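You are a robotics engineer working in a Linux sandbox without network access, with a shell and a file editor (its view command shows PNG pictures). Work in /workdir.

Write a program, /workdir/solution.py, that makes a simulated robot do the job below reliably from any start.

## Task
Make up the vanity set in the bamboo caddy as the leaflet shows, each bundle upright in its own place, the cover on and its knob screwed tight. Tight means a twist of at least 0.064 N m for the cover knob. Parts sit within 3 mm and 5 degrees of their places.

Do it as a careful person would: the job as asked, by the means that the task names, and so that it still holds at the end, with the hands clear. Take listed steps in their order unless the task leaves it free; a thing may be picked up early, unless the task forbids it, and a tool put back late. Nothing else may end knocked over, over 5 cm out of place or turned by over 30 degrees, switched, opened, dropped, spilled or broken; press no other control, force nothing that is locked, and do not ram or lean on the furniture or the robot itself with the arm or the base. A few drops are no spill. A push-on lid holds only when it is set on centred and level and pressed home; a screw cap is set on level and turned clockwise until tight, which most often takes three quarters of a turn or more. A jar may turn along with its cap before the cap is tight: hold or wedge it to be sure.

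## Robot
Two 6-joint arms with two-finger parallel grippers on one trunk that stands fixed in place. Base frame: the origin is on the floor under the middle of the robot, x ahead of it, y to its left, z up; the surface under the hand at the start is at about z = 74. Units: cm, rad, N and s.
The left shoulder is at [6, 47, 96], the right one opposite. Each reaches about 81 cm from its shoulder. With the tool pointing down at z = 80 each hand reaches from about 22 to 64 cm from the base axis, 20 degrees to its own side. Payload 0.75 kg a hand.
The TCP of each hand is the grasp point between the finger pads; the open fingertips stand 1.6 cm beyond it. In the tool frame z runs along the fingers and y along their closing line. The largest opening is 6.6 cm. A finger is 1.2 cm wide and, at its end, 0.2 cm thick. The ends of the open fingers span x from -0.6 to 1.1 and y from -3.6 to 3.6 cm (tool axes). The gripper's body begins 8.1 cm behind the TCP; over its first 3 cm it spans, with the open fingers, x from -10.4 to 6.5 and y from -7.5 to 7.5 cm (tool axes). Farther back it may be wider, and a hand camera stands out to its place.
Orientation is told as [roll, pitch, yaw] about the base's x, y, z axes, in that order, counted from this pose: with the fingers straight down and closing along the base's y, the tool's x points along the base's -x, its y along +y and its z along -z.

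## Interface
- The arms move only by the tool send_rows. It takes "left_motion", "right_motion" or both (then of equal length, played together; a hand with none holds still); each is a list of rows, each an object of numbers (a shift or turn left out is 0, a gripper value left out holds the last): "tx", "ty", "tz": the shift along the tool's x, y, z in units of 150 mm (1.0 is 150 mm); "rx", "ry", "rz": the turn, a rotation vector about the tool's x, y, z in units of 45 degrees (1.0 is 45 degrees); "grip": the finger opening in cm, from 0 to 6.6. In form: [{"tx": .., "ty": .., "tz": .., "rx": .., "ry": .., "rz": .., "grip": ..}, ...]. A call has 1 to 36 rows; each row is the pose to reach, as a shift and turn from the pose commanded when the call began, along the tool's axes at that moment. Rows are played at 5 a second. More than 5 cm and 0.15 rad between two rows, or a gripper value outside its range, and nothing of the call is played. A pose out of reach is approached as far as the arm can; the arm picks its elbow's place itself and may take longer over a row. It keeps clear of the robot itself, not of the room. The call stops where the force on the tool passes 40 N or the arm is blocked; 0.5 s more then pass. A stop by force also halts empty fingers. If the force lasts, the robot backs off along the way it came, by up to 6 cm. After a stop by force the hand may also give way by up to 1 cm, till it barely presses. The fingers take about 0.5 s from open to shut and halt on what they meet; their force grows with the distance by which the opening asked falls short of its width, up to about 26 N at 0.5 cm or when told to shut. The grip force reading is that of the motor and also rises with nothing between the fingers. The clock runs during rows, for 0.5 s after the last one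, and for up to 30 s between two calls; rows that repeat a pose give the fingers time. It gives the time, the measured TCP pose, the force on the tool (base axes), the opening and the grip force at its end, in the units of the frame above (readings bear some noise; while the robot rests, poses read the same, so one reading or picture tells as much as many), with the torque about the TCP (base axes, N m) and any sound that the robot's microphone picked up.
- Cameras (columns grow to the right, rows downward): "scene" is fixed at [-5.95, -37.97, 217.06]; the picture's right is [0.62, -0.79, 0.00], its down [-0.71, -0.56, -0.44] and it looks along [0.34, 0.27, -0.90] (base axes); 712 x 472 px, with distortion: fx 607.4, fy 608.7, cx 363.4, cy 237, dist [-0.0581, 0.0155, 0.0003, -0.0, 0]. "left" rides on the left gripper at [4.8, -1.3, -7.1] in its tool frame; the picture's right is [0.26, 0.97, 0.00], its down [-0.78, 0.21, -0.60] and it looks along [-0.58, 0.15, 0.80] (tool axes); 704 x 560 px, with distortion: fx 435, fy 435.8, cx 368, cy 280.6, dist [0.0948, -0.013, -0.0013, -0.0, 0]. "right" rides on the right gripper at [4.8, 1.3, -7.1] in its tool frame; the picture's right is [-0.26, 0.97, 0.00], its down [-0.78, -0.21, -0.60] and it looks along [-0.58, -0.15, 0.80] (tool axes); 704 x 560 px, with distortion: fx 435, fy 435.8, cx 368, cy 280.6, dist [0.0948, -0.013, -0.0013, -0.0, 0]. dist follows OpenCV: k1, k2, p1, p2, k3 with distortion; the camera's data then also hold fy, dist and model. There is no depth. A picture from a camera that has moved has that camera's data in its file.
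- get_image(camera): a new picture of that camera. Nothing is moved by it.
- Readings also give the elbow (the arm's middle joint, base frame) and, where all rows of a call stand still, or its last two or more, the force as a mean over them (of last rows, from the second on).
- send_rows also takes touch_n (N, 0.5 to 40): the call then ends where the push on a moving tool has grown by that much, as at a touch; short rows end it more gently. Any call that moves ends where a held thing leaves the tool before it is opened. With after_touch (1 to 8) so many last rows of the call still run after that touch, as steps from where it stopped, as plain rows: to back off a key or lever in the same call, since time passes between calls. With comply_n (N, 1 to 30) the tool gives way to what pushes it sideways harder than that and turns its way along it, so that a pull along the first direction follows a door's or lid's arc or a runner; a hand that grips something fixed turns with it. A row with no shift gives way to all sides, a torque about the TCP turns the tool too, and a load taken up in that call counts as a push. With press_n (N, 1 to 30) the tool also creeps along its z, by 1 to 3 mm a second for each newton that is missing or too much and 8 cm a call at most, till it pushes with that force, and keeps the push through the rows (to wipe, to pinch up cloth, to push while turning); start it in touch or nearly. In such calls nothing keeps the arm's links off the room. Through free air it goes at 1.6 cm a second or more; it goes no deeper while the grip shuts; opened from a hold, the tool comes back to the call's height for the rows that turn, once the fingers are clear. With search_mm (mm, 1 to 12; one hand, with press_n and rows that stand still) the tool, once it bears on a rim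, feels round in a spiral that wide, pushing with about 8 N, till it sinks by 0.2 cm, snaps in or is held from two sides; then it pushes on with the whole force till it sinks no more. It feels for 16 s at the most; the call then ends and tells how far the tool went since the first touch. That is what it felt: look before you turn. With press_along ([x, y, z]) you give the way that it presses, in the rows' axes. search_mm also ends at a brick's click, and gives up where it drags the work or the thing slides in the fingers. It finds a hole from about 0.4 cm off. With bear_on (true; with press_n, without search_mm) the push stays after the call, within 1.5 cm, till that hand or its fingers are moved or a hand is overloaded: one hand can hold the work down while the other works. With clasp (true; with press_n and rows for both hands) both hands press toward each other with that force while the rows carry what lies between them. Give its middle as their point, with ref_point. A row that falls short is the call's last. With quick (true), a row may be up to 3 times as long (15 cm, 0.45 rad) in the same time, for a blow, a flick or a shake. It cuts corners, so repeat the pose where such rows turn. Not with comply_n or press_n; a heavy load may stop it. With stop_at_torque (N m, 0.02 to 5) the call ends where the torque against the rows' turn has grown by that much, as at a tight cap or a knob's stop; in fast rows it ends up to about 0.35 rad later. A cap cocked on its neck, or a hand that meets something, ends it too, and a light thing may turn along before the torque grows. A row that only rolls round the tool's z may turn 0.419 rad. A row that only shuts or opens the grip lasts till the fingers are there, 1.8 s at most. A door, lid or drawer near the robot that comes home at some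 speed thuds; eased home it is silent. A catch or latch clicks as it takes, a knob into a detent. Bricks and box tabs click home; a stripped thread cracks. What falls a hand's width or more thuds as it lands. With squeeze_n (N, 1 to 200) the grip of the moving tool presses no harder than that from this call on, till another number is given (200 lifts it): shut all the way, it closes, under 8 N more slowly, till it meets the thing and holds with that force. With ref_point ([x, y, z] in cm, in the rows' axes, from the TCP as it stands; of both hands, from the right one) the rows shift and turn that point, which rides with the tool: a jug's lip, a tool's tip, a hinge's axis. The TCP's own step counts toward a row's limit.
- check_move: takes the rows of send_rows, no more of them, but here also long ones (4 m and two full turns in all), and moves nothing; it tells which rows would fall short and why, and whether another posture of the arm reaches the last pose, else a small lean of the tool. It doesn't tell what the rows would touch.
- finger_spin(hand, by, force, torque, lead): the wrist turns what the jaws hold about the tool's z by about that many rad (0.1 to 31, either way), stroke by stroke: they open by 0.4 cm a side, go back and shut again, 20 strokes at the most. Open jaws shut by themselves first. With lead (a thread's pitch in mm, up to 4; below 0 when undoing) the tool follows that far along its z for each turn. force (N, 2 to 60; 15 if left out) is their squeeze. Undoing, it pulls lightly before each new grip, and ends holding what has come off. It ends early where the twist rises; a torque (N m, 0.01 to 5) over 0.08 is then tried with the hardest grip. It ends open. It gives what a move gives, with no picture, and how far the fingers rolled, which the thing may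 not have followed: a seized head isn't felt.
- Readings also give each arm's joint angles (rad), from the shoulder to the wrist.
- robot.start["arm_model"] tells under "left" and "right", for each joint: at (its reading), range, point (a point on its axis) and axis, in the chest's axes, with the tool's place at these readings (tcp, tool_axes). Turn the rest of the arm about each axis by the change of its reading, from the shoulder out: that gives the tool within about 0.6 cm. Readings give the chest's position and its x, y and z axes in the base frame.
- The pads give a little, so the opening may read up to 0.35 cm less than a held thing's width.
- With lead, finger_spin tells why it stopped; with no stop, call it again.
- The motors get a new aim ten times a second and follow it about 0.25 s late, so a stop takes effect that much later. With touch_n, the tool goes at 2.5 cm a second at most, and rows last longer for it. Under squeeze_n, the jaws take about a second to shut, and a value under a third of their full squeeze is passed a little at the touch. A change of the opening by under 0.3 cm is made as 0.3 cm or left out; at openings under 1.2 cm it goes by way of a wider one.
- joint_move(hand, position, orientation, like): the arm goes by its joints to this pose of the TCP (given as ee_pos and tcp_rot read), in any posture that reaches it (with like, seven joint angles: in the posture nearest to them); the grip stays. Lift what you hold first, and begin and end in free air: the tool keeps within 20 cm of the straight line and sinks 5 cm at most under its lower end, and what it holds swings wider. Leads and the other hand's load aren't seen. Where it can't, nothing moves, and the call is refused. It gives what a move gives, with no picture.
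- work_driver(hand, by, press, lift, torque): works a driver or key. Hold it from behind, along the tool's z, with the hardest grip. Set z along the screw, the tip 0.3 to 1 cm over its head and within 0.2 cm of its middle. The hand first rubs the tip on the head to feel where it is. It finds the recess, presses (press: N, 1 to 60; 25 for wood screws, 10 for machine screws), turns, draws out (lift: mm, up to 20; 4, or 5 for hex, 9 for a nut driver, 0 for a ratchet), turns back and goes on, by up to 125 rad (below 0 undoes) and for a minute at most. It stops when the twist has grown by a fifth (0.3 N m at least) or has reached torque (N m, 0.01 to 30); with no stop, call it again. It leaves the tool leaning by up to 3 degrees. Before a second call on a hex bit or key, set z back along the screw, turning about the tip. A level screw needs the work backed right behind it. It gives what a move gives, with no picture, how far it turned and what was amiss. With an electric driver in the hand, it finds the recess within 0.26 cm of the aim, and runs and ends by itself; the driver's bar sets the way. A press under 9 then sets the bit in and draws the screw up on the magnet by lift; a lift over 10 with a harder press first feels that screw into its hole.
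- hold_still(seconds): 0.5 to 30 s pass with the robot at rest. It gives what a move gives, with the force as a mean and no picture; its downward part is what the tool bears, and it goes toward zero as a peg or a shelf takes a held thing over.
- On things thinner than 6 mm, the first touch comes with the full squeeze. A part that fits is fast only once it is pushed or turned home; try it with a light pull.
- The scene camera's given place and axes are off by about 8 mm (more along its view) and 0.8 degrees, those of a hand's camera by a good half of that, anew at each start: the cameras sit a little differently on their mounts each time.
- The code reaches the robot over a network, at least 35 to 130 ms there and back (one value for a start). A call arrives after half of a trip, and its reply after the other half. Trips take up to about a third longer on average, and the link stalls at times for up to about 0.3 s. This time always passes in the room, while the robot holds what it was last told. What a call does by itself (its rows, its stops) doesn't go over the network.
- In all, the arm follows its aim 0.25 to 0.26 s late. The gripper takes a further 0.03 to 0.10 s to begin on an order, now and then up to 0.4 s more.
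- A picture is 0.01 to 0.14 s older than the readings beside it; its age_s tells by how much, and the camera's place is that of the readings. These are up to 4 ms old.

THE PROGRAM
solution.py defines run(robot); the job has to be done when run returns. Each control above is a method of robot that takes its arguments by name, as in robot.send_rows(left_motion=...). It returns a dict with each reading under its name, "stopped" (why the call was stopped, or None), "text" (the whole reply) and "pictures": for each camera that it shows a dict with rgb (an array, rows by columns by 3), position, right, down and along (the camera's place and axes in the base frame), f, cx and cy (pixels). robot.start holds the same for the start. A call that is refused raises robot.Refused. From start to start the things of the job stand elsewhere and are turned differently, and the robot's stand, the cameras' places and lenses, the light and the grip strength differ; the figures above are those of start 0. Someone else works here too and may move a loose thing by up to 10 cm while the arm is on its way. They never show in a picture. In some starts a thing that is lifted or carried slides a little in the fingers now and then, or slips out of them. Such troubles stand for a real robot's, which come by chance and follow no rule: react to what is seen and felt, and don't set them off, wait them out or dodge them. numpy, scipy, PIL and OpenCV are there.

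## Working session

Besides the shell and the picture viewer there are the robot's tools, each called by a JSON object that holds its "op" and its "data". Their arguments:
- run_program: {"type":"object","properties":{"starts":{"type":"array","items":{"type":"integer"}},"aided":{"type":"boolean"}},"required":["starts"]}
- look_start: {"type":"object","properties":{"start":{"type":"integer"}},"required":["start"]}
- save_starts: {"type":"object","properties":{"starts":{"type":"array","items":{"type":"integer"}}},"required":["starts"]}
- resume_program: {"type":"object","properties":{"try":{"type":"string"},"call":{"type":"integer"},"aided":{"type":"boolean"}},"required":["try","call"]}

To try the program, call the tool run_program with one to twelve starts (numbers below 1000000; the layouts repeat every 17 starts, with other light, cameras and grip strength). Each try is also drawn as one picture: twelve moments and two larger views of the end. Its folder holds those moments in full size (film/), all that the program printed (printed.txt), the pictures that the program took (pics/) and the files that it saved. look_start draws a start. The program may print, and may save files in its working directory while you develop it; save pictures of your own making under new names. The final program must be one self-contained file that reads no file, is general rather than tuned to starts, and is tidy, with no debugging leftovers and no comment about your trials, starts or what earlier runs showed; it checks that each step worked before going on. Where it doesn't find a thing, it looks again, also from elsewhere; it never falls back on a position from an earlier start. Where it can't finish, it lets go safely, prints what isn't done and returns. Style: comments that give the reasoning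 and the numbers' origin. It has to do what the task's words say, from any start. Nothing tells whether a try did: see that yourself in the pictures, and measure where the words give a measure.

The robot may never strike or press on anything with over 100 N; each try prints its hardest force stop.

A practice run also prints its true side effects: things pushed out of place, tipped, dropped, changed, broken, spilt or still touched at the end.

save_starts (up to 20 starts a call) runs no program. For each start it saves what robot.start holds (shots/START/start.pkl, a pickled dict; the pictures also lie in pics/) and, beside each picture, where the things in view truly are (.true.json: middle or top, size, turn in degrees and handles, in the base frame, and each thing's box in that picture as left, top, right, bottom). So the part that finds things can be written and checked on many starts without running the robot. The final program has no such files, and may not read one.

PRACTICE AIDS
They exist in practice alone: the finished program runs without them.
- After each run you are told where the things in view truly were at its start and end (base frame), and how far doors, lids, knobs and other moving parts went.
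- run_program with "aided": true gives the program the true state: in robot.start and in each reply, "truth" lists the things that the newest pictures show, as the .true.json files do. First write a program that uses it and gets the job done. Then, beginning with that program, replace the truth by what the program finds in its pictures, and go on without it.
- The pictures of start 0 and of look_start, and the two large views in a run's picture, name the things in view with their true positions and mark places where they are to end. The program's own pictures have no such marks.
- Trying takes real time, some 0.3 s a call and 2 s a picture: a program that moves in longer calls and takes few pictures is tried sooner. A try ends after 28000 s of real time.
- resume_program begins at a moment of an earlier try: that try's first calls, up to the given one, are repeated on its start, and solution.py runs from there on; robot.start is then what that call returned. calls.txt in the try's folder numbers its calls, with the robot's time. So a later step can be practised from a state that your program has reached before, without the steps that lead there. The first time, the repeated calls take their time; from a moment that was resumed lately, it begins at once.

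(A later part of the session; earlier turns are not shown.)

```bash
cd /workdir; wc -l src/*.py dev/*.py; cat dev/build.py; cat src/00* src/10* src/20* src/25*
```

```text
   106 src/10_geometry.py
   124 src/20_shapes.py
   116 src/25_things.py
   262 src/30_vision.py
   162 src/35_search.py
   166 src/40_arm.py
   123 src/45_motion.py
    72 src/50_room.py
   174 src/55_cell.py
    57 src/60_survey.py
   102 src/70_plan.py
   111 src/80_skills.py
    94 dev/aid.py
    82 dev/b.py
    33 dev/base0.py
     4 dev/build.py
    45 dev/cmp.py
    22 dev/e1.py
    25 dev/e2.py
    17 dev/e3.py
    31 dev/e4.py
    43 dev/e5.py
    13 dev/e6.py
    24 dev/fake.py
    37 dev/fit_arm.py
    34 dev/fit_board.py
    35 dev/fit_fingers.py
    39 dev/fit_things.py
    32 dev/geo0.py
    20 dev/kin0.py
    24 dev/lagfit.py
    35 dev/lib.py
    71 dev/models.py
    13 dev/mont.py
    14 dev/plan_test.py
     9 dev/sh.py
    12 dev/show_board.py
  2383 total
import sys,glob
s=''.join(open(f).read() for f in sorted(glob.glob('/workdir/src/*.py')))
for f in sys.argv[1:]: s+='\n\n'+open(f).read()
compile(s,'solution.py','exec'); open('/workdir/solution.py','w').write(s); print(len(s.splitlines()),'lines')
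from collections import namedtuple
from functools import lru_cache

import cv2
import numpy as np
from scipy.spatial import ConvexHull
from scipy.spatial.transform import Rotation

# ---------------------------------------------------------------------------
# Poses. A pose is a 4x4 matrix; a twist is (shift in cm, rotation vector).
# ---------------------------------------------------------------------------

X, Y, Z = range(3)
UP = np.array([0.0, 0.0, 1.0])


def unit(v):
    v = np.asarray(v, float)
    return v / np.maximum(np.linalg.norm(v, axis=-1, keepdims=True), 1e-12)


def length(v):
    return np.linalg.norm(v, axis=-1)


def turn(vector):
    return cv2.Rodrigues(np.array(vector, float))[0]


def turn_of(matrix):
    return Rotation.from_matrix(matrix).as_rotvec()


def swing(start, end):
    """The smallest rotation that takes one direction to another."""
    start, end = unit(start), unit(end)
    return turn(unit(np.cross(start, end)) * np.arccos(np.clip(start @ end, -1, 1)))


def pose(position=(0, 0, 0), axes=np.eye(3)):
    position, axes = np.asarray(position, float), np.asarray(axes, float)
    result = np.zeros(np.broadcast_shapes(position.shape[:-1], axes.shape[:-2]) + (4, 4))
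    result[..., :3, :3], result[..., :3, 3], result[..., 3, 3] = axes, position, 1
    return result


def hinge(axis, angle, position=(0, 0, 0)):
    """The pose at a position that is turned about x, y or z; many angles give many poses."""
    angle = np.asarray(angle, float)
    a, b = (axis + 1) % 3, (axis + 2) % 3
    axes = np.zeros(angle.shape + (3, 3))
    axes[..., axis, axis] = 1
    axes[..., a, a] = axes[..., b, b] = np.cos(angle)
    axes[..., b, a], axes[..., a, b] = np.sin(angle), -np.sin(angle)
    return pose(position, axes)


def inverse(a):
    back = np.swapaxes(a[..., :3, :3], -1, -2)
    return pose(-(back @ a[..., :3, 3:])[..., 0], back)


def carry(a, points):
    """Points given in the frame a, in the frame around it; many poses give many sets."""
    shift = a[:3, 3] if a.ndim == 2 else a[..., None, :3, 3]
    return np.asarray(points) @ np.swapaxes(a[..., :3, :3], -1, -2) + shift


def nudge(a, twist):
    """The pose a, shifted and turned along its own axes."""
    return a @ pose(twist[:3], turn(twist[3:]))


def twist_between(a, b):
    """The twist for which nudge(a, twist) is b."""
    step = inverse(a) @ b
    return np.concatenate([step[..., :3, 3], turn_of(step[..., :3, :3])], -1)


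def adjoint(a):
    """The matrix that takes a twist along the axes of a to the frame around it."""
    axes = a[..., :3, :3]
    result = np.zeros(a.shape[:-2] + (6, 6))
    result[..., :3, :3] = result[..., 3:, 3:] = axes
    result[..., :3, 3:] = np.cross(a[..., :3, 3:], axes, axis=-2)
    return result


def shifted(a, shift):
    """The pose a, shifted along the axes around it."""
    return pose(a[..., :3, 3] + shift, a[..., :3, :3])


def raised(a, height):
    return shifted(a, height * UP)


def between(a, b, shares):
    """Poses on the straight way from a to b."""
    twists = np.outer(shares, twist_between(a, b))
    return a @ pose(twists[:, :3], Rotation.from_rotvec(twists[:, 3:]).as_matrix())


def spread_of(*deviations):
    """A covariance from standard deviations."""
    return np.diag(np.hstack(deviations) ** 2)


# ---------------------------------------------------------------------------
# Shapes: unions of convex solids, which a ray caster can trace.
# ---------------------------------------------------------------------------

# Colours of upward faces in a hand camera's picture. Only their ratios are
# used, so exposure and colour cast drop out.
COLOURS = {
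    "table": (143, 145, 142), "mat": (74, 80, 85), "beech": (150, 128, 95),
    "bamboo": (140, 108, 62), "label": (55, 110, 88), "block": (105, 80, 57),
    "walnut": (77, 56, 44), "pink": (185, 98, 128), "pink tips": (135, 95, 108),
    "pink sticks": (115, 63, 78), "black": (42, 42, 43), "sticks": (103, 87, 70),
    "white": (228, 226, 232), "blue": (58, 98, 172), "steel": (185, 185, 185),
    "robot": (34, 32, 31), "paper": (200, 198, 192), "clear": (135, 145, 147),
}
MATERIAL = {name: number for number, name in enumerate(COLOURS)}
PALETTE = np.array(list(COLOURS.values()), float)


class Solid:
    """The convex hull of some points."""

    def __init__(self, points, material, traced=True):
        self.points = np.array(points, float)
        self.material = MATERIAL[material]
        hull = ConvexHull(self.points)
        _, first, face = np.unique(hull.equations.round(5), axis=0,
                                   return_index=True, return_inverse=True)
        self.normals = hull.equations[first, :3].astype(np.float32)
        self.offsets = -hull.equations[first, 3].astype(np.float32)
        self.middle = (self.points.min(0) + self.points.max(0)) / 2
        self.radius = np.linalg.norm(self.points - self.middle, axis=1).max()
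        self.edges = []
        for i, others in enumerate(hull.neighbors if traced else ()):
            for k, j in enumerate(others):
                if i < j and face[i] != face[j]:
                    a, b = np.delete(hull.simplices[i], k)
                    self.edges.append((a, b, hull.equations[i, :3], hull.equations[j, :3]))


def box(xs, ys, zs, material, traced=True):
    return Solid([(x, y, z) for x in xs for y in ys for z in zs], material, traced)


def lathe(profile, material, sides=24):
    """A convex turned solid from (radius, height) pairs."""
    angles = np.arange(sides) * 2 * np.pi / sides
    return Solid([(r * np.cos(a), r * np.sin(a), z) for r, z in profile for a in angles], material)


class Shape:
    """Solids in one frame, with points strewn along their edges."""

    def __init__(self, solids, spacing=0.2):
        self.solids = solids
        self.corners = np.vstack([s.points for s in solids])
        rows, base = [], 0
        for solid in solids:
            for a, b, n1, n2 in solid.edges:
                span = length(solid.points[a] - solid.points[b])
                # Long edges get their points more thinly, or they would outvote the rest.
                count = max(1, int(round(min(span, 3 * np.sqrt(span)) / spacing)))
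                rows += [(base + a, base + b, (i + 0.5) / count, *n1, *n2, solid.material)
                         for i in range(count)]
            base += len(solid.points)
        rows = np.array(rows).reshape(-1, 10)
        rows = rows[np.random.default_rng(0).permutation(len(rows))]
        self.ends, self.share = rows[:, :2].astype(int), rows[:, 2:3]
        start, end = self.corners[self.ends[:, 0]], self.corners[self.ends[:, 1]]
        self.points = start + (end - start) * self.share
        self.tangents = unit(end - start)
        self.faces = rows[:, 3:9].reshape(-1, 2, 3)
        self.materials = rows[:, 9].astype(int)


def trace(things, eye, rays):
    """Follow unit rays from the eye through [(shape, pose)].

    Gives, for each ray, the distance, material and normal of the first opaque
    face, the number and summed light of the clear walls before it, and the index of the thing hit.
    """
    count = len(rays)
    depth = np.full(count, 1e4)
    material = np.full(count, MATERIAL["table"])
    normal = np.tile(UP, (count, 1))
    owner = np.full(count, -1)
    clear = []
    for index, (shape, place) in enumerate(things):
        origin = (eye - place[:3, 3]) @ place[:3, :3]
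        local = (rays @ place[:3, :3]).astype(np.float32)
        for solid in shape.solids:
            offset = solid.middle - origin
            near = np.flatnonzero(local @ offset > np.sqrt(max(offset @ offset - solid.radius ** 2, 0))
                                  if offset @ offset > solid.radius ** 2 else np.ones(count))
            if not len(near):
                continue
            slope = local[near] @ solid.normals.T
            slope[np.abs(slope) < 1e-7] = 1e-7
            cut = (solid.offsets - solid.normals @ origin.astype(np.float32)) / slope
            entries = np.where(slope < 0, cut, -1e9)
            enter = entries.max(1)
            hit = (enter < np.where(slope > 0, cut, 1e9).min(1)) & (enter > 0)
            if solid.material == MATERIAL["clear"]:
                rise = solid.normals[entries[hit].argmax(1)] @ place[2, :3]
                clear.append((near[hit], enter[hit], 0.74 + 0.26 * rise))
                continue
            hit &= enter < depth[near]
            which = near[hit]
            depth[which], material[which], owner[which] = enter[hit], solid.material, index
            normal[which] = solid.normals[entries[hit].argmax(1)] @ place[:3, :3].T
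    layers = np.zeros((count, 2))
    for which, enter, light in clear:
        layers[which] += np.c_[np.ones(len(which)), light] * (enter < depth[which])[:, None]
    return depth, material, normal, layers, owner


def shade(material, normal, layers):
    """The colour that a traced ray should show: light comes from above."""
    light = np.where(material == MATERIAL["robot"], 1.0, 0.62 + 0.38 * normal[:, 2])
    colour = PALETTE[material] * light[:, None]
    walls, glow = layers[:, :1], layers[:, 1:]
    through = 0.73 ** walls
    return colour * through + PALETTE[MATERIAL["clear"]] * glow / np.maximum(walls, 1) * (1 - through)


# ---------------------------------------------------------------------------
# The kit and the hand. Sizes are measured in the hand cameras' pictures.
#
# All places are given in the caddy's frame: the origin is on the mat under the
# caddy's middle, x runs along the caddy to the robot's right, y away from it.
# ---------------------------------------------------------------------------

TABLE_TOP = -0.9
MAT_HEIGHT = 74 - TABLE_TOP  # in the base frame
LEAFLET_HALF, LEAFLET_LEAN = np.array([21.0, 14.85, 0.1]), np.radians(60)  # an A3 card on a stand
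BOARD_MIDDLE, BOARD_HALF = np.array([0.0, 1.0]), np.array([28.0, 15.0])
CADDY_FLOOR, CADDY_SHOULDER, CADDY_RIM = 0.6, 3.15, 3.98
SLOTS = (-2.5, 2.5)
HOLDERS = ((15.0, 5.0), (21.0, 5.0))
HOLDER_FLOOR, HOLDER_RIM = 0.3, 1.49
SIDES = (-1, 1)


def board_shape():
    """The board with its mat, the two holders and the caddy in its corner blocks."""
    solids = [box((-28, 28), (-14, 16), (TABLE_TOP, -0.19), "beech"),
              box((-27.6, 27.6), (-13.6, 15.6), (-0.2, 0), "mat"),
              box((-7.4, 7.4), (-2.2, 2.2), (0, CADDY_FLOOR), "bamboo"),
              box((-2.5, 2.5), (-2.92, -2.9), (1.24, 2.66), "label")]
    lip = [(7.4, 2.2, CADDY_SHOULDER), (7.75, 2.54, CADDY_SHOULDER), (7.75, 2.54, 3.76),
           (7.58, 2.38, CADDY_RIM), (7.4, 2.2, CADDY_RIM)]
    flare = [(0.24, 3.6), (0.55, 3.6), (0.41, CADDY_RIM), (0.57, CADDY_RIM)]
    for a in SIDES:
        solids += [box((-8.1, 8.1), (a * 2.2, a * 2.9), (0, CADDY_SHOULDER), "bamboo"),
                   box((a * 7.4, a * 8.1), (-2.2, 2.2), (0, CADDY_SHOULDER), "bamboo"),
                   Solid([(b * x, a * y, z) for b in SIDES for x, y, z in lip], "bamboo"),
                   Solid([(a * x, b * y, z) for b in SIDES for x, y, z in lip], "bamboo")]
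        for x, y in HOLDERS:
            solids += [box((x + a * 0.4, x + a * 1.1), (y - 2.8, y + 2.8), (0, HOLDER_RIM), "block"),
                       box((x - 0.4, x + 0.4), (y + a * 2.37, y + a * 2.8), (0, HOLDER_RIM), "block")]
        for b in SIDES:
            solids += [box((a * 8.18, a * 8.76), (b * 1.58, b * 3.56), (0, 0.93), "block"),
                       box((a * 6.77, a * 8.18), (b * 2.98, b * 3.56), (0, 0.93), "block")]
            for x in SLOTS:
                rib = (a * 1.8, a * 2.2)
                solids += [box((x + b * 0.24, x + b * 0.55), rib, (CADDY_FLOOR, 3.6), "bamboo"),
                           Solid([(x + b * u, y, z) for y in rib for u, z in flare], "bamboo")]
    return Shape(solids)


BOARD = board_shape()
TABLE = Shape([box((-150, 150), (-150, 150), (-5, TABLE_TOP), "table", traced=False)])
LEAFLET = Shape([box(*np.outer(LEAFLET_HALF, SIDES), "paper")], 0.15)


def swab_shape(band, sticks, tips):
    solids = [lathe([(1.79, -1.34), (1.79, 1.34)], band)]
    for a in SIDES:
        solids += [lathe([(1.77, a * 1.34), (1.77, a * 2.5)], sticks),
                   lathe([(1.79, a * 2.5), (1.79, a * 3.4), (1.65, a * 3.68)], tips)]
    return Shape(solids)


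def pad_shape():
    return Shape([lathe([(1.87, -1.23), (1.87, 1.23)], "blue")]
                 + [lathe([(1.86, a * 1.23), (1.86, a * 3.42)], "white") for a in SIDES])


def knob_shape():
    return Shape([lathe([(0.9, -1.3), (0.9, -0.76)], "walnut", 16),
                  lathe([(0.6, -0.76), (0.6, -0.5)], "walnut", 16),
                  lathe([(0.6, -0.5), (1.38, -0.16), (1.38, 0.94), (1.09, 1.27)], "walnut")], 0.12)


STUD = lathe([(0.29, 2.9), (0.29, 3.9)], "steel", 12)
STUD.edges = []  # it mirrors light and dark, so it is sought as a patch


def cover_shape():
    """Thin sheets just inside the rounded edges. The lower rim drowns in its own shadow."""
    sheets = [box((-8.05, 8.05), (-2.85, 2.85), (2.85, 2.87), "clear")]
    for a in SIDES:
        sheets += [box((-8.05, 8.05), (a * 2.84, a * 2.85), (-2.7, 2.85), "clear"),
                   box((a * 8.04, a * 8.05), (-2.84, 2.84), (-2.7, 2.85), "clear")]
    # Each edge is traced once: the top's outline, and the corners of the long walls.
    sheets[0].edges = [e for e in sheets[0].edges if sheets[0].points[list(e[:2]), 2].min() > 2.86]
    for wall in sheets[1::2]:
        wall.edges = [e for e in wall.edges if np.ptp(wall.points[list(e[:2]), 2]) and abs(wall.points[e[0], 1]) > 2.845]
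    for wall in sheets[2::2]:
        wall.edges = []
    return Shape(sheets + [STUD])


def finger_corners(side, gap, back, grown=0.0):
    """A finger's cross-sections at its tip and back (cm) behind it; it tapers evenly."""
    tip = np.array([(0.875, 0), (-0.175, 0), (0.875, 0.03), (-0.175, 0.03)])
    taper = np.array([(0.1, 0.094), (-0.346, 0.094), (0.182, 0.486), (-0.34, 0.486)])
    outward = grown * np.array([(1, -1), (-1, -1), (1, 1), (-1, 1)])
    return np.array([(x, side * (gap / 2 + y), 1.6 - depth + grown)
                     for depth in (0, back) for x, y in tip + depth * taper + outward])


def finger_shape(gap):
    """The last 3.6 cm of the fingers, whose outlines tell where the camera sits."""
    fingers = [Solid(finger_corners(side, gap, 3.6), "robot") for side in SIDES]
    for finger in fingers:
        finger.edges = [edge for edge in finger.edges if min(edge[:2]) < 4]  # they go on at the back
    return Shape(fingers, 0.1)


def hand_shape(gap):
    """The hand as something that hides things, a little larger than it is."""
    solids = [box((-3.5, 3.2), (-7, 7), (-13, -8.1), "robot", traced=False),
              box((-10.4, -3), (-2.5, 2.5), (-14, -8.1), "robot", traced=False)]
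    for side in SIDES:
        solids += [Solid(finger_corners(side, gap, 7.2, 0.06), "robot", traced=False),
                   box((-2.9, 1.9), (side * (gap / 2 + 0.5), side * (gap / 2 + 4.4)), (-8.1, -4.5),
                       "robot", traced=False)]
    return Shape(solids)cat: 'src/00*': No such file or directory
```

```bash
cd /workdir; cat src/30* src/35*
```

```text
# ---------------------------------------------------------------------------
# Fitting a shape's edges to a picture.
# ---------------------------------------------------------------------------

def sample(image, where):
    """Bilinear lookup at an array of (column, row) places."""
    flat = np.ascontiguousarray(where, np.float32).reshape(-1, 2)
    padded = np.zeros((-(-len(flat) // 1024) * 1024, 2), np.float32)  # remap limits a side's length
    padded[:len(flat)] = flat
    values = cv2.remap(image, padded.reshape(-1, 1024, 2), None, cv2.INTER_LINEAR,
                       borderMode=cv2.BORDER_REPLICATE)
    return values.reshape(len(padded), -1)[:len(flat)].reshape(*where.shape[:-1], -1)


class Picture:
    """A camera's picture with its lens."""

    def __init__(self, data):
        self.rgb = data["rgb"].astype(np.float32)
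        self.size = np.array(self.rgb.shape[1::-1])
        self.focal = np.array([data["f"], data.get("fy", data["f"])])
        self.centre = np.array([data["cx"], data["cy"]])
        self.dist = np.array(data.get("dist", np.zeros(5)), float)
        axes = Rotation.from_matrix(np.array([data["right"], data["down"], data["along"]]).T)
        self.told_pose = pose(data["position"], axes.as_matrix())
        # Added before colours are divided, so that grain in dark places stays small.
        self.floor = 0.08 * float(np.median(self.rgb)) + 3
        self.smooth = cv2.GaussianBlur(self.rgb, (0, 0), 0.7)
        self.levels = {}

    def project(self, points):
        """Pixels of points given in the camera's frame."""
        xy = points[..., :2] / np.maximum(points[..., 2:], 0.1)
        x, y = xy[..., 0], xy[..., 1]
        k1, k2, p1, p2, k3 = self.dist
        r2 = np.minimum(x * x + y * y, 2.0)
        gain = 1 + r2 * (k1 + r2 * (k2 + r2 * k3))
        bent = np.stack([x * gain + 2 * p1 * x * y + p2 * (r2 + 2 * x * x),
                         y * gain + 2 * p2 * x * y + p1 * (r2 + 2 * y * y)], -1)
        return bent * self.focal + self.centre

    def rays(self, pixels):
        """Unit rays, in the camera's frame, through pixels."""
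        pixels = np.asarray(pixels, float)
        points = np.concatenate([(pixels - self.centre) / self.focal, np.ones_like(pixels[..., :1])], -1)
        for _ in range(5):
            points[..., :2] += (pixels - self.project(points)) / self.focal
        return unit(points)

    def inside(self, pixels, margin=4):
        return ((pixels > margin) & (pixels < self.size - 1 - margin)).all(-1)

    def steps(self, blur):
        """Gradients of log colour at this blur, scaled to the height of a step."""
        if blur not in self.levels:
            log = np.log(cv2.GaussianBlur(self.rgb, (0, 0), blur) + self.floor)
            gain = np.hypot(blur, 1.0) * np.sqrt(2 * np.pi) / 8
            self.levels[blur] = [cv2.Sobel(log, cv2.CV_32F, *order, scale=gain)
                                 for order in ((1, 0), (0, 1))]
        return self.levels[blur]


class Edges:
    """The edge points of one thing that a camera should see, and the colour step across each."""

    def __init__(self, picture, camera, shape, place, others, blur=1.0, most=600):
        seen = inverse(camera) @ place
        eye = inverse(seen)[:3, 3]
        facing = (np.einsum("nij,nj->ni", shape.faces, eye - shape.points) > 0).any(1)
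        points = carry(seen, shape.points)
        index = np.flatnonzero((facing | (shape.materials == MATERIAL["clear"])) & (points[:, 2] > 2)
                               & picture.inside(picture.project(points)))[:5 * most]
        points = points[index]
        distance = np.linalg.norm(points, axis=1)
        ray = unit(points)
        across = np.cross(ray, shape.tangents[index] @ seen[:3, :3].T)
        end_on = np.linalg.norm(across, axis=1) < 0.15
        across = unit(across) * (0.7 + 0.7 * blur) / picture.focal[0]
        rays = unit(np.vstack([ray, ray - across, ray + across])) @ camera[:3, :3].T
        depth, material, normal, layers, owner = trace([(shape, place)] + others, camera[:3, 3], rays)
        colour = np.log(shade(material, normal, layers) + 8).reshape(3, -1, 3)
        depth, owner, material = depth.reshape(3, -1), owner.reshape(3, -1), material.reshape(3, -1)
        hidden = (depth[0] < distance - 0.12) | ((owner > 0) & (depth < distance)).any(0)
        step = colour[2] - colour[1]
        # Behind an edge of the same material it is shadowed, by about a third.
        alike = material[1] == material[2]
        hits = (rays * depth.reshape(-1, 1)).reshape(3, -1, 3)
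        apart = np.abs(((hits[2] - hits[1]) * normal.reshape(3, -1, 3)[1:]).sum(-1)).max(0) > 0.2
        shadowed = alike & apart & (owner[1:] == 0).any(0) & (material[1] != MATERIAL["robot"])
        step -= (0.35 * shadowed * np.clip(depth[2] - depth[1], -1, 1))[:, None]
        # Shadows make brightness less telling than hue (Fisher's weighting).
        grey = step.mean(1, keepdims=True)
        weighted = (step - grey) + grey * np.where(alike, 1.0, 0.15)[:, None]
        self.filter = unit(weighted)
        self.height = (self.filter * step).sum(1)
        keep = np.flatnonzero(~hidden & ~end_on & (self.height > 0.04))[:most]
        self.index, self.filter, self.height = index[keep], self.filter[keep], self.height[keep]
        self.points = shape.points[self.index]
        self.pixels = picture.project(points[keep])
        along = picture.project(points[keep] + 0.01 * shape.tangents[self.index] @ seen[:3, :3].T) - self.pixels
        normals = unit(along[:, ::-1] * [1, -1])
        outward = picture.project(ray[keep] + across[keep]) - self.pixels
        self.normals = normals * np.sign((normals * outward).sum(1))[:, None]

    def __len__(self):
        return len(self.index)

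    def scores(self, picture, seen, twists, blur):
        """How well the edges lie on the picture's steps, for each of many twists."""
        axes = seen[:3, :3] @ Rotation.from_rotvec(twists[:, 3:]).as_matrix()
        points = self.points @ axes.transpose(0, 2, 1) + carry(seen, twists[:, :3])[:, None]
        pixels = picture.project(points.astype(np.float32))
        gx, gy = ((sample(g, pixels) * self.filter.astype(np.float32)).sum(-1) for g in picture.steps(blur))
        nx, ny = self.normals.T
        response = np.maximum(gx * nx + gy * ny - 0.7 * np.abs(gx * ny - gy * nx), 0)
        response /= response + 0.4 * self.height
        return np.where(picture.inside(pixels, 0), response, 0.15).mean(1)

    def locate(self, picture, reach):
        """Each edge's offset along its normal, in pixels, and how clear it is (0 to 1)."""
        offsets = np.arange(-reach - 1, reach + 1.01, 0.5)
        lines = self.pixels[:, None] + self.normals[:, None] * offsets[:, None]
        aside = 1.5 * self.normals[:, None, ::-1] * [1, -1]
        profile = sum(sample(picture.smooth, lines + k * aside) for k in (-1, 0, 1)) / 3
        profile /= profile.mean(1, keepdims=True) + picture.floor
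        profile = np.einsum("nkc,nc->nk", profile, self.filter)
        slope = 3.0 * (profile[:, 2:] - profile[:, :-2]) / self.height[:, None]
        before, here, after = slope[:, :-2], slope[:, 1:-1], slope[:, 2:]
        clearness = np.where((here >= before) & (here > after), np.maximum(here, 0), 0)
        clearness /= clearness + 0.4
        offsets = offsets[2:-2]
        best = (clearness * np.exp(-0.5 * (offsets / reach) ** 2)).argmax(1)
        pick = np.arange(len(best)), best
        bend = np.minimum(before[pick] - 2 * here[pick] + after[pick], -1e-9)
        fine = np.clip(0.5 * (before[pick] - after[pick]) / bend, -1, 1)
        return offsets[best] + 0.5 * fine, clearness[pick]

    def jacobian(self, picture, seen):
        """Pixels along each normal for a unit of each part of the thing's twist."""
        now = picture.project(carry(seen, self.points))
        moved = [picture.project(carry(nudge(seen, twist), self.points)) for twist in 1e-4 * np.eye(6)]
        return np.einsum("knc,nc->nk", np.array(moved) - now, self.normals) / 1e-4


class Fit:
    """Where a thing lies in one picture.

    spread is the covariance of the twist by which it may be off the expected
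    place. The result is that twist, the information that the edges gave about
    it, and the share of the edges that were found (support).
    """

    def __init__(self, picture, camera, shape, place, others, spread, rng):
        self.twist, self.information, self.pull = np.zeros(6), np.zeros((6, 6)), np.zeros(6)
        self.support, self.count = 0.0, 0
        self.picture, self.camera, self.shape, self.place, self.others = picture, camera, shape, place, others
        self.seen = inverse(camera) @ place
        self.spread = spread + 1e-9 * np.eye(6)
        self.stiffness = np.linalg.inv(self.spread)
        if self.search(rng):
            self.polish()

    def edges(self, blur, most):
        self.found = Edges(self.picture, self.camera, self.shape, nudge(self.place, self.twist),
                           self.others, blur, most)
        return self.found

    def blur_for(self, edges, spread):
        jacobian = edges.jacobian(self.picture, nudge(self.seen, self.twist))
        return np.sqrt(np.einsum("ni,ij,nj->n", jacobian, spread, jacobian).mean())

    def search(self, rng):
        """Draw twists, keep the best and draw again around them, ever sharper."""
        edges = self.edges(1.0, 150)
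        if len(edges) < 8:
            return False
        spread, elite, blur = self.spread * 1.5, self.twist[None], None
        width = self.blur_for(edges, spread)
        for stage in range(12):
            if width < 1.0:
                break
            level = next((b for b in (8, 4, 2) if width > 2.0 * b), 1)
            if level != blur or stage == 1:
                blur, edges = level, self.edges(min(level, 3), 150)
                if len(edges) < 8:
                    return False
            count = int(np.clip(150 * width, 300, 3000)) if stage == 0 else 500
            twists = np.vstack([elite, elite[rng.integers(len(elite), size=count)]
                                + rng.multivariate_normal(np.zeros(6), spread, count, method="eigh")])
            local = twists - self.twist
            local[:, :3] = local[:, :3] @ turn(self.twist[3:])
            score = edges.scores(self.picture, nudge(self.seen, self.twist), local, blur)
            score -= 0.003 * np.einsum("ni,ij,nj->n", twists, self.stiffness, twists)
            elite = twists[np.argsort(-score)[:12]]
            self.twist = elite[0]
            # The next draws stay wide in the directions that the picture says little about.
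            jacobian = edges.jacobian(self.picture, nudge(self.seen, self.twist))
            width *= 0.55 if stage else 0.35
            spread = np.linalg.inv(2 * self.stiffness + 5 * jacobian.T @ jacobian / len(edges) / width ** 2)
        return True

    def polish(self):
        """Least squares on the edges' offsets, with outliers weighted down."""
        for reach, scale in ((4, 2.0), (3, 1.0), (2, 0.7)):
            edges = self.edges(1.0, 500)
            if len(edges) < 8:
                return
            offset, clearness = edges.locate(self.picture, reach)
            jacobian = edges.jacobian(self.picture, nudge(self.seen, self.twist))
            # Neighbours share their errors: 60 points at most count as independent, at 0.5 px each.
            worth = min(1.0, 60 / len(edges)) / 0.5 ** 2
            change = np.zeros(6)
            for _ in range(5):
                miss = offset - jacobian @ change
                weight = worth * clearness ** 2 / (1 + (miss / scale) ** 2) ** 2
                information = jacobian.T @ (weight[:, None] * jacobian)
                pull = jacobian.T @ (weight * offset)
                change = np.linalg.solve(information + self.stiffness, pull - self.stiffness @ self.twist)
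            self.information, self.pull = information, pull + information @ self.twist
            self.twist = self.twist + change
        self.offset, self.clearness = offset, clearness
        self.good = (np.abs(offset - jacobian @ change) < 1.2) & (clearness > 0.4)
        self.support, self.count = self.good.mean(), len(edges)

    def sight(self):
        """The thing's pose from the camera, with the information and pull about a twist from there."""
        return nudge(self.seen, self.twist), self.information, self.pull - self.information @ self.twist


class StudFit:
    """Where the cover's stud shows: a patch of its outline that differs from all around it."""

    GRAIN = 0.04  # cm a pixel in the patch

    def __init__(self, picture, camera, place, others, spread):
        self.information, self.pull, self.support = np.zeros((6, 6)), np.zeros(6), 0.0
        middle = carry(place, STUD.middle)
        distance, ray = length(middle - camera[:3, 3]), unit(middle - camera[:3, 3])
        self.visible = (ray @ camera[:3, 2] > 0.5 and picture.inside(picture.project(ray @ camera[:3, :3]), 20)
                        and trace(others, camera[:3, 3], unit(carry(place, STUD.points) - camera[:3, 3]))[0].min() > distance)
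        if not self.visible:
            return
        across = (camera[:3, :3] @ swing(UP, ray @ camera[:3, :3]))[:, :2].T
        slopes = across @ place[:3, :3] @ adjoint(pose(-STUD.middle))[:3]
        doubt = slopes @ spread @ slopes.T + 0.05 ** 2 * np.eye(2)
        reach = int((min(3.5 * np.sqrt(doubt.diagonal().max()), 4) + 1.5) / self.GRAIN)
        grid = np.stack(np.meshgrid(*[np.arange(-reach, reach + 1) * self.GRAIN] * 2), -1)
        patch = sample(picture.smooth, picture.project(carry(inverse(camera), middle + grid @ across)))
        patch = np.clip(60 * np.log(patch + picture.floor) - 90, 0, 255).astype(np.uint8)
        odd = cv2.absdiff(patch, cv2.medianBlur(patch, 45)).mean(-1, dtype=np.float32) / 60
        odd = np.minimum(cv2.morphologyEx(odd, cv2.MORPH_CLOSE, np.ones((3, 3))) / 0.12, 1)
        outline = cv2.convexHull(np.float32((carry(place, STUD.points) - middle) @ across.T / self.GRAIN + 25))
        inner = cv2.fillConvexPoly(np.zeros((51, 51), np.float32), np.int32(16 * outline), 1, shift=4)
        ring = cv2.dilate(inner, cv2.getStructuringElement(cv2.MORPH_ELLIPSE, (15, 15))) - inner
        score = cv2.filter2D(odd, -1, inner / inner.sum() - ring / ring.sum())
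        best = (score - 0.012 * np.einsum("ijk,kl,ijl->ij", grid, np.linalg.inv(doubt), grid)).argmax()
        self.support, self.offset = score.flat[best], grid.reshape(-1, 2)[best]
        self.pixel = picture.project(carry(inverse(camera), middle + self.offset @ across))
        if self.support > 0.3:
            self.information, self.pull = slopes.T @ slopes / 0.06 ** 2, slopes.T @ self.offset / 0.06 ** 2


# ---------------------------------------------------------------------------
# Searching pictures for what may be anywhere.
# ---------------------------------------------------------------------------

def climb(score, low, high, count, rng):
    """The best of many random rows of numbers, bettered by drawing again around the leaders."""
    low, high = np.array(low, float), np.array(high, float)
    tries, width = rng.uniform(low, high, (count, len(low))), (high - low) / count ** (1 / len(low))
    for _ in range(7):
        scores = np.concatenate([score(part) for part in np.array_split(tries, len(tries) // 2000 + 1)])
        elite = tries[np.argsort(-scores)[:30]]
        tries = np.vstack([elite, elite[rng.integers(30, size=400)] + width * rng.normal(size=(400, len(low)))])
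        width = width * 0.6
    return elite[0], scores.max()


def level_poses(rows, height):
    """Poses from rows of (x, y, yaw)."""
    return hinge(Z, rows[..., 2], np.stack([rows[..., 0], rows[..., 1], height + 0 * rows[..., 0]], -1))


def resting_spread(place, slide, spin=0.03, rise=0.04, tilt=0.008):
    """The doubt about a thing that rests on something: it can slide and spin, but hardly rise or tilt."""
    axes = adjoint(pose(axes=place[:3, :3].T))
    return axes @ spread_of(slide, slide, rise, tilt, tilt, spin) @ axes.T


def outline(half_x, half_y, count=12):
    """Points around a rectangle in the xy plane."""
    marks = np.linspace(-0.9, 0.9, count)
    ring = [point for side in SIDES for mark in marks for point in ((mark, side, 0), (side, mark, 0))]
    return np.array(ring) * (half_x, half_y, 0)


def rim_contrast(picture, image, seen, half, band):
    """By how much an image is higher just inside a rectangle than just outside, all along it."""
    inner, outer = (picture.project(carry(seen, outline(half[0] + a * band, half[1] + a * band))) for a in SIDES)
    return (sample(image, inner) - sample(image, outer))[..., 0] * picture.inside(outer, 0)


def find_board(picture, rng):
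    """The caddy's frame in the base frame. The mat is half as bright as the table around it."""
    dark = -np.log(cv2.GaussianBlur(picture.rgb.mean(-1), (0, 0), 2) + picture.floor)

    def score(rows):
        seen = inverse(picture.told_pose) @ level_poses(rows, MAT_HEIGHT) @ pose((*BOARD_MIDDLE, 0))
        return sum(np.clip(rim_contrast(picture, dark, seen, BOARD_HALF, band), -0.2, 0.4).mean(-1) for band in (0.7, 2.5))

    row, contrast = climb(score, (25, -30, -2.2), (70, 30, -0.9), 12000, rng)
    return level_poses(row, MAT_HEIGHT) if contrast > 0.3 else None


def find_leaflet(picture, camera, rng):
    """The pose of the leaflet's sheet, which is brighter than the room and full of print."""
    light = np.log(picture.smooth.mean(-1) + picture.floor)
    paper = cv2.morphologyEx(light, cv2.MORPH_CLOSE, np.ones((5, 5)))
    lines = np.clip((paper - light - 0.05) / 0.15, 0, 1)
    reach = int(3.0 * picture.focal[0] / length(camera[:3, 3])) | 1
    busy = np.minimum(cv2.blur(lines, (reach, reach)) / 0.08, 1)
    face = np.array([(x, y, 0) for x in np.linspace(-0.9, 0.9, 10) for y in np.linspace(-0.9, 0.9, 7)]) * LEAFLET_HALF

    def sheets(rows):
        return level_poses(rows, 0) @ hinge(X, LEAFLET_LEAN) @ pose((0, LEAFLET_HALF[1], 0))

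    def score(rows):
        seen = inverse(camera) @ sheets(rows)
        pixels = picture.project(carry(seen, face))
        return (((sample(busy, pixels)[..., 0] - 0.3) * picture.inside(pixels, 0)).mean(-1)
                + rim_contrast(picture, busy, seen, LEAFLET_HALF, 2.0).mean(-1)
                + 3 * np.clip(rim_contrast(picture, paper, seen, LEAFLET_HALF, 0.5), -0.1, 0.15).mean(-1))

    place = sheets(climb(score, (-30, 17, -0.7), (30, 45, 0.7), 6000, rng)[0])
    for scale in (1, 0.4):
        fit = Fit(picture, camera, LEAFLET, place, [], scale ** 2 * resting_spread(place, 2, 0.12, 0.3, 0.01), rng)
        place = nudge(place, fit.twist)
    return place if fit.support > 0.6 else None


def level_at(points):
    """The height of the mat or the table under points."""
    return np.where((np.abs(points[..., :2] - BOARD_MIDDLE) < BOARD_HALF).all(-1), 0.0, TABLE_TOP)


class Cues:
    """A small copy of a view: where it shows a thing's colours instead of the known scenery's."""

    def __init__(self, view, scenery, shape):
        picture = view.picture
        self.view, self.step = view, 3 if view.arm else 2
        pixels = np.stack(np.meshgrid(*(np.arange(0, size, self.step) for size in picture.size)), -1)
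        colour = np.log(sample(cv2.blur(picture.smooth, (self.step, self.step)), pixels) + 3)
        rays = picture.rays(pixels).reshape(-1, 3) @ view.camera[:3, :3].T
        depth, material, normal, layers, _ = trace(scenery + view.hands, view.camera[:3, 3], rays)
        expected = np.log(shade(material, normal, layers) + 3).reshape(colour.shape)
        material = material.reshape(colour.shape[:2])
        self.depth = np.float32(np.where(material == MATERIAL["robot"], 0, depth.reshape(material.shape)))
        # The mat sets the white balance. The table's and the paper's own tints are taken as they show.
        near = depth.reshape(material.shape) < (depth[material.ravel() != MATERIAL["robot"]].min() + 45)
        for number, name in enumerate(("mat", "table", "paper")):
            part = (material == MATERIAL[name]) & near
            if part.sum() > 150:
                cast = np.median((colour - expected)[part], 0)
                if not hasattr(self, "balanced"):
                    self.balanced = colour = colour - cast
                else:
                    expected[material == MATERIAL[name]] += cast
        rest = colour - expected
        kinds = {solid.material for solid in shape.solids}
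        if MATERIAL["clear"] in kinds:
            # Clear plastic lightens the mat by about a quarter, and tints light things green by 6 %.
            lighter, greener = rest.mean(-1) / 0.25, (rest[..., 1] - rest[..., 0]) / 0.06
            pale = (material == MATERIAL["table"]) | (material == MATERIAL["paper"])
            cue = np.where(pale, greener, lighter * (material == MATERIAL["mat"])) * (hue_gap(rest) < 0.12)
            self.depth[~pale & (material != MATERIAL["mat"])] = 0
        else:
            fore = np.min([oddness(colour - np.log(PALETTE[kind] + 3), 0.09, 0.6, 0.35) for kind in kinds], 0)
            cue = (np.minimum(oddness(rest, 0.05, 0.25, 0.2), 3) - fore) / 1.5
        self.cue = np.float32(np.clip(cue, 0, 1))

    def at(self, points):
        """The cue at points in space, and whether each is in sight."""
        local = carry(np.float32(inverse(self.view.camera)), points)
        pixels = self.view.picture.project(local)
        cue, depth = sample(np.dstack([self.cue, self.depth]), pixels / self.step).T
        seen = self.view.picture.inside(pixels, 0) & (local[:, 2] > 5) & (length(local) < depth)
        return cue * seen, seen


def hue_gap(difference):
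    return length(difference - difference.mean(-1, keepdims=True))


def oddness(difference, hue, darker, lighter):
    """How far a difference of log colours lies beyond what tint, shade and light explain."""
    light = difference.mean(-1)
    return np.hypot(hue_gap(difference) / hue, np.maximum(np.maximum(-darker - light, light - lighter), 0) / 0.1)


class Hull:
    """For each cell of the space over the table, the share of views that show a thing's colours there."""

    CELL = 0.6

    def __init__(self, thing, cues, low, high):
        self.low = np.array(low, float)
        grid = np.stack(np.meshgrid(*(np.arange(a, b, self.CELL, dtype=np.float32) for a, b in zip(low, high)),
                                    indexing="ij"), -1)
        votes, voters = np.sum([c.at(grid.reshape(-1, 3)) for c in cues], 0)
        self.share = np.pad((votes / (voters + 0.7)).reshape(grid.shape[:3]), 1)
        skin = thing.skin()
        skin = skin[np.random.default_rng(0).permutation(len(skin))[:48]]
        self.inner, self.outer = skin * (1 - 0.45 / np.maximum(thing.half, 0.6)), skin * (1 + 0.9 / thing.half)

    def score(self, places):
        """How much more the thing's colours show just inside it than just outside."""
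        shares = []
        for points in (self.inner, self.outer):
            index = np.rint((carry(places, points) - self.low) / self.CELL + 1).astype(int)
            shares.append(self.share[tuple(np.moveaxis(np.clip(index, 0, np.array(self.share.shape) - 1), -1, 0))].mean(-1))
        return shares[0] - shares[1]
```

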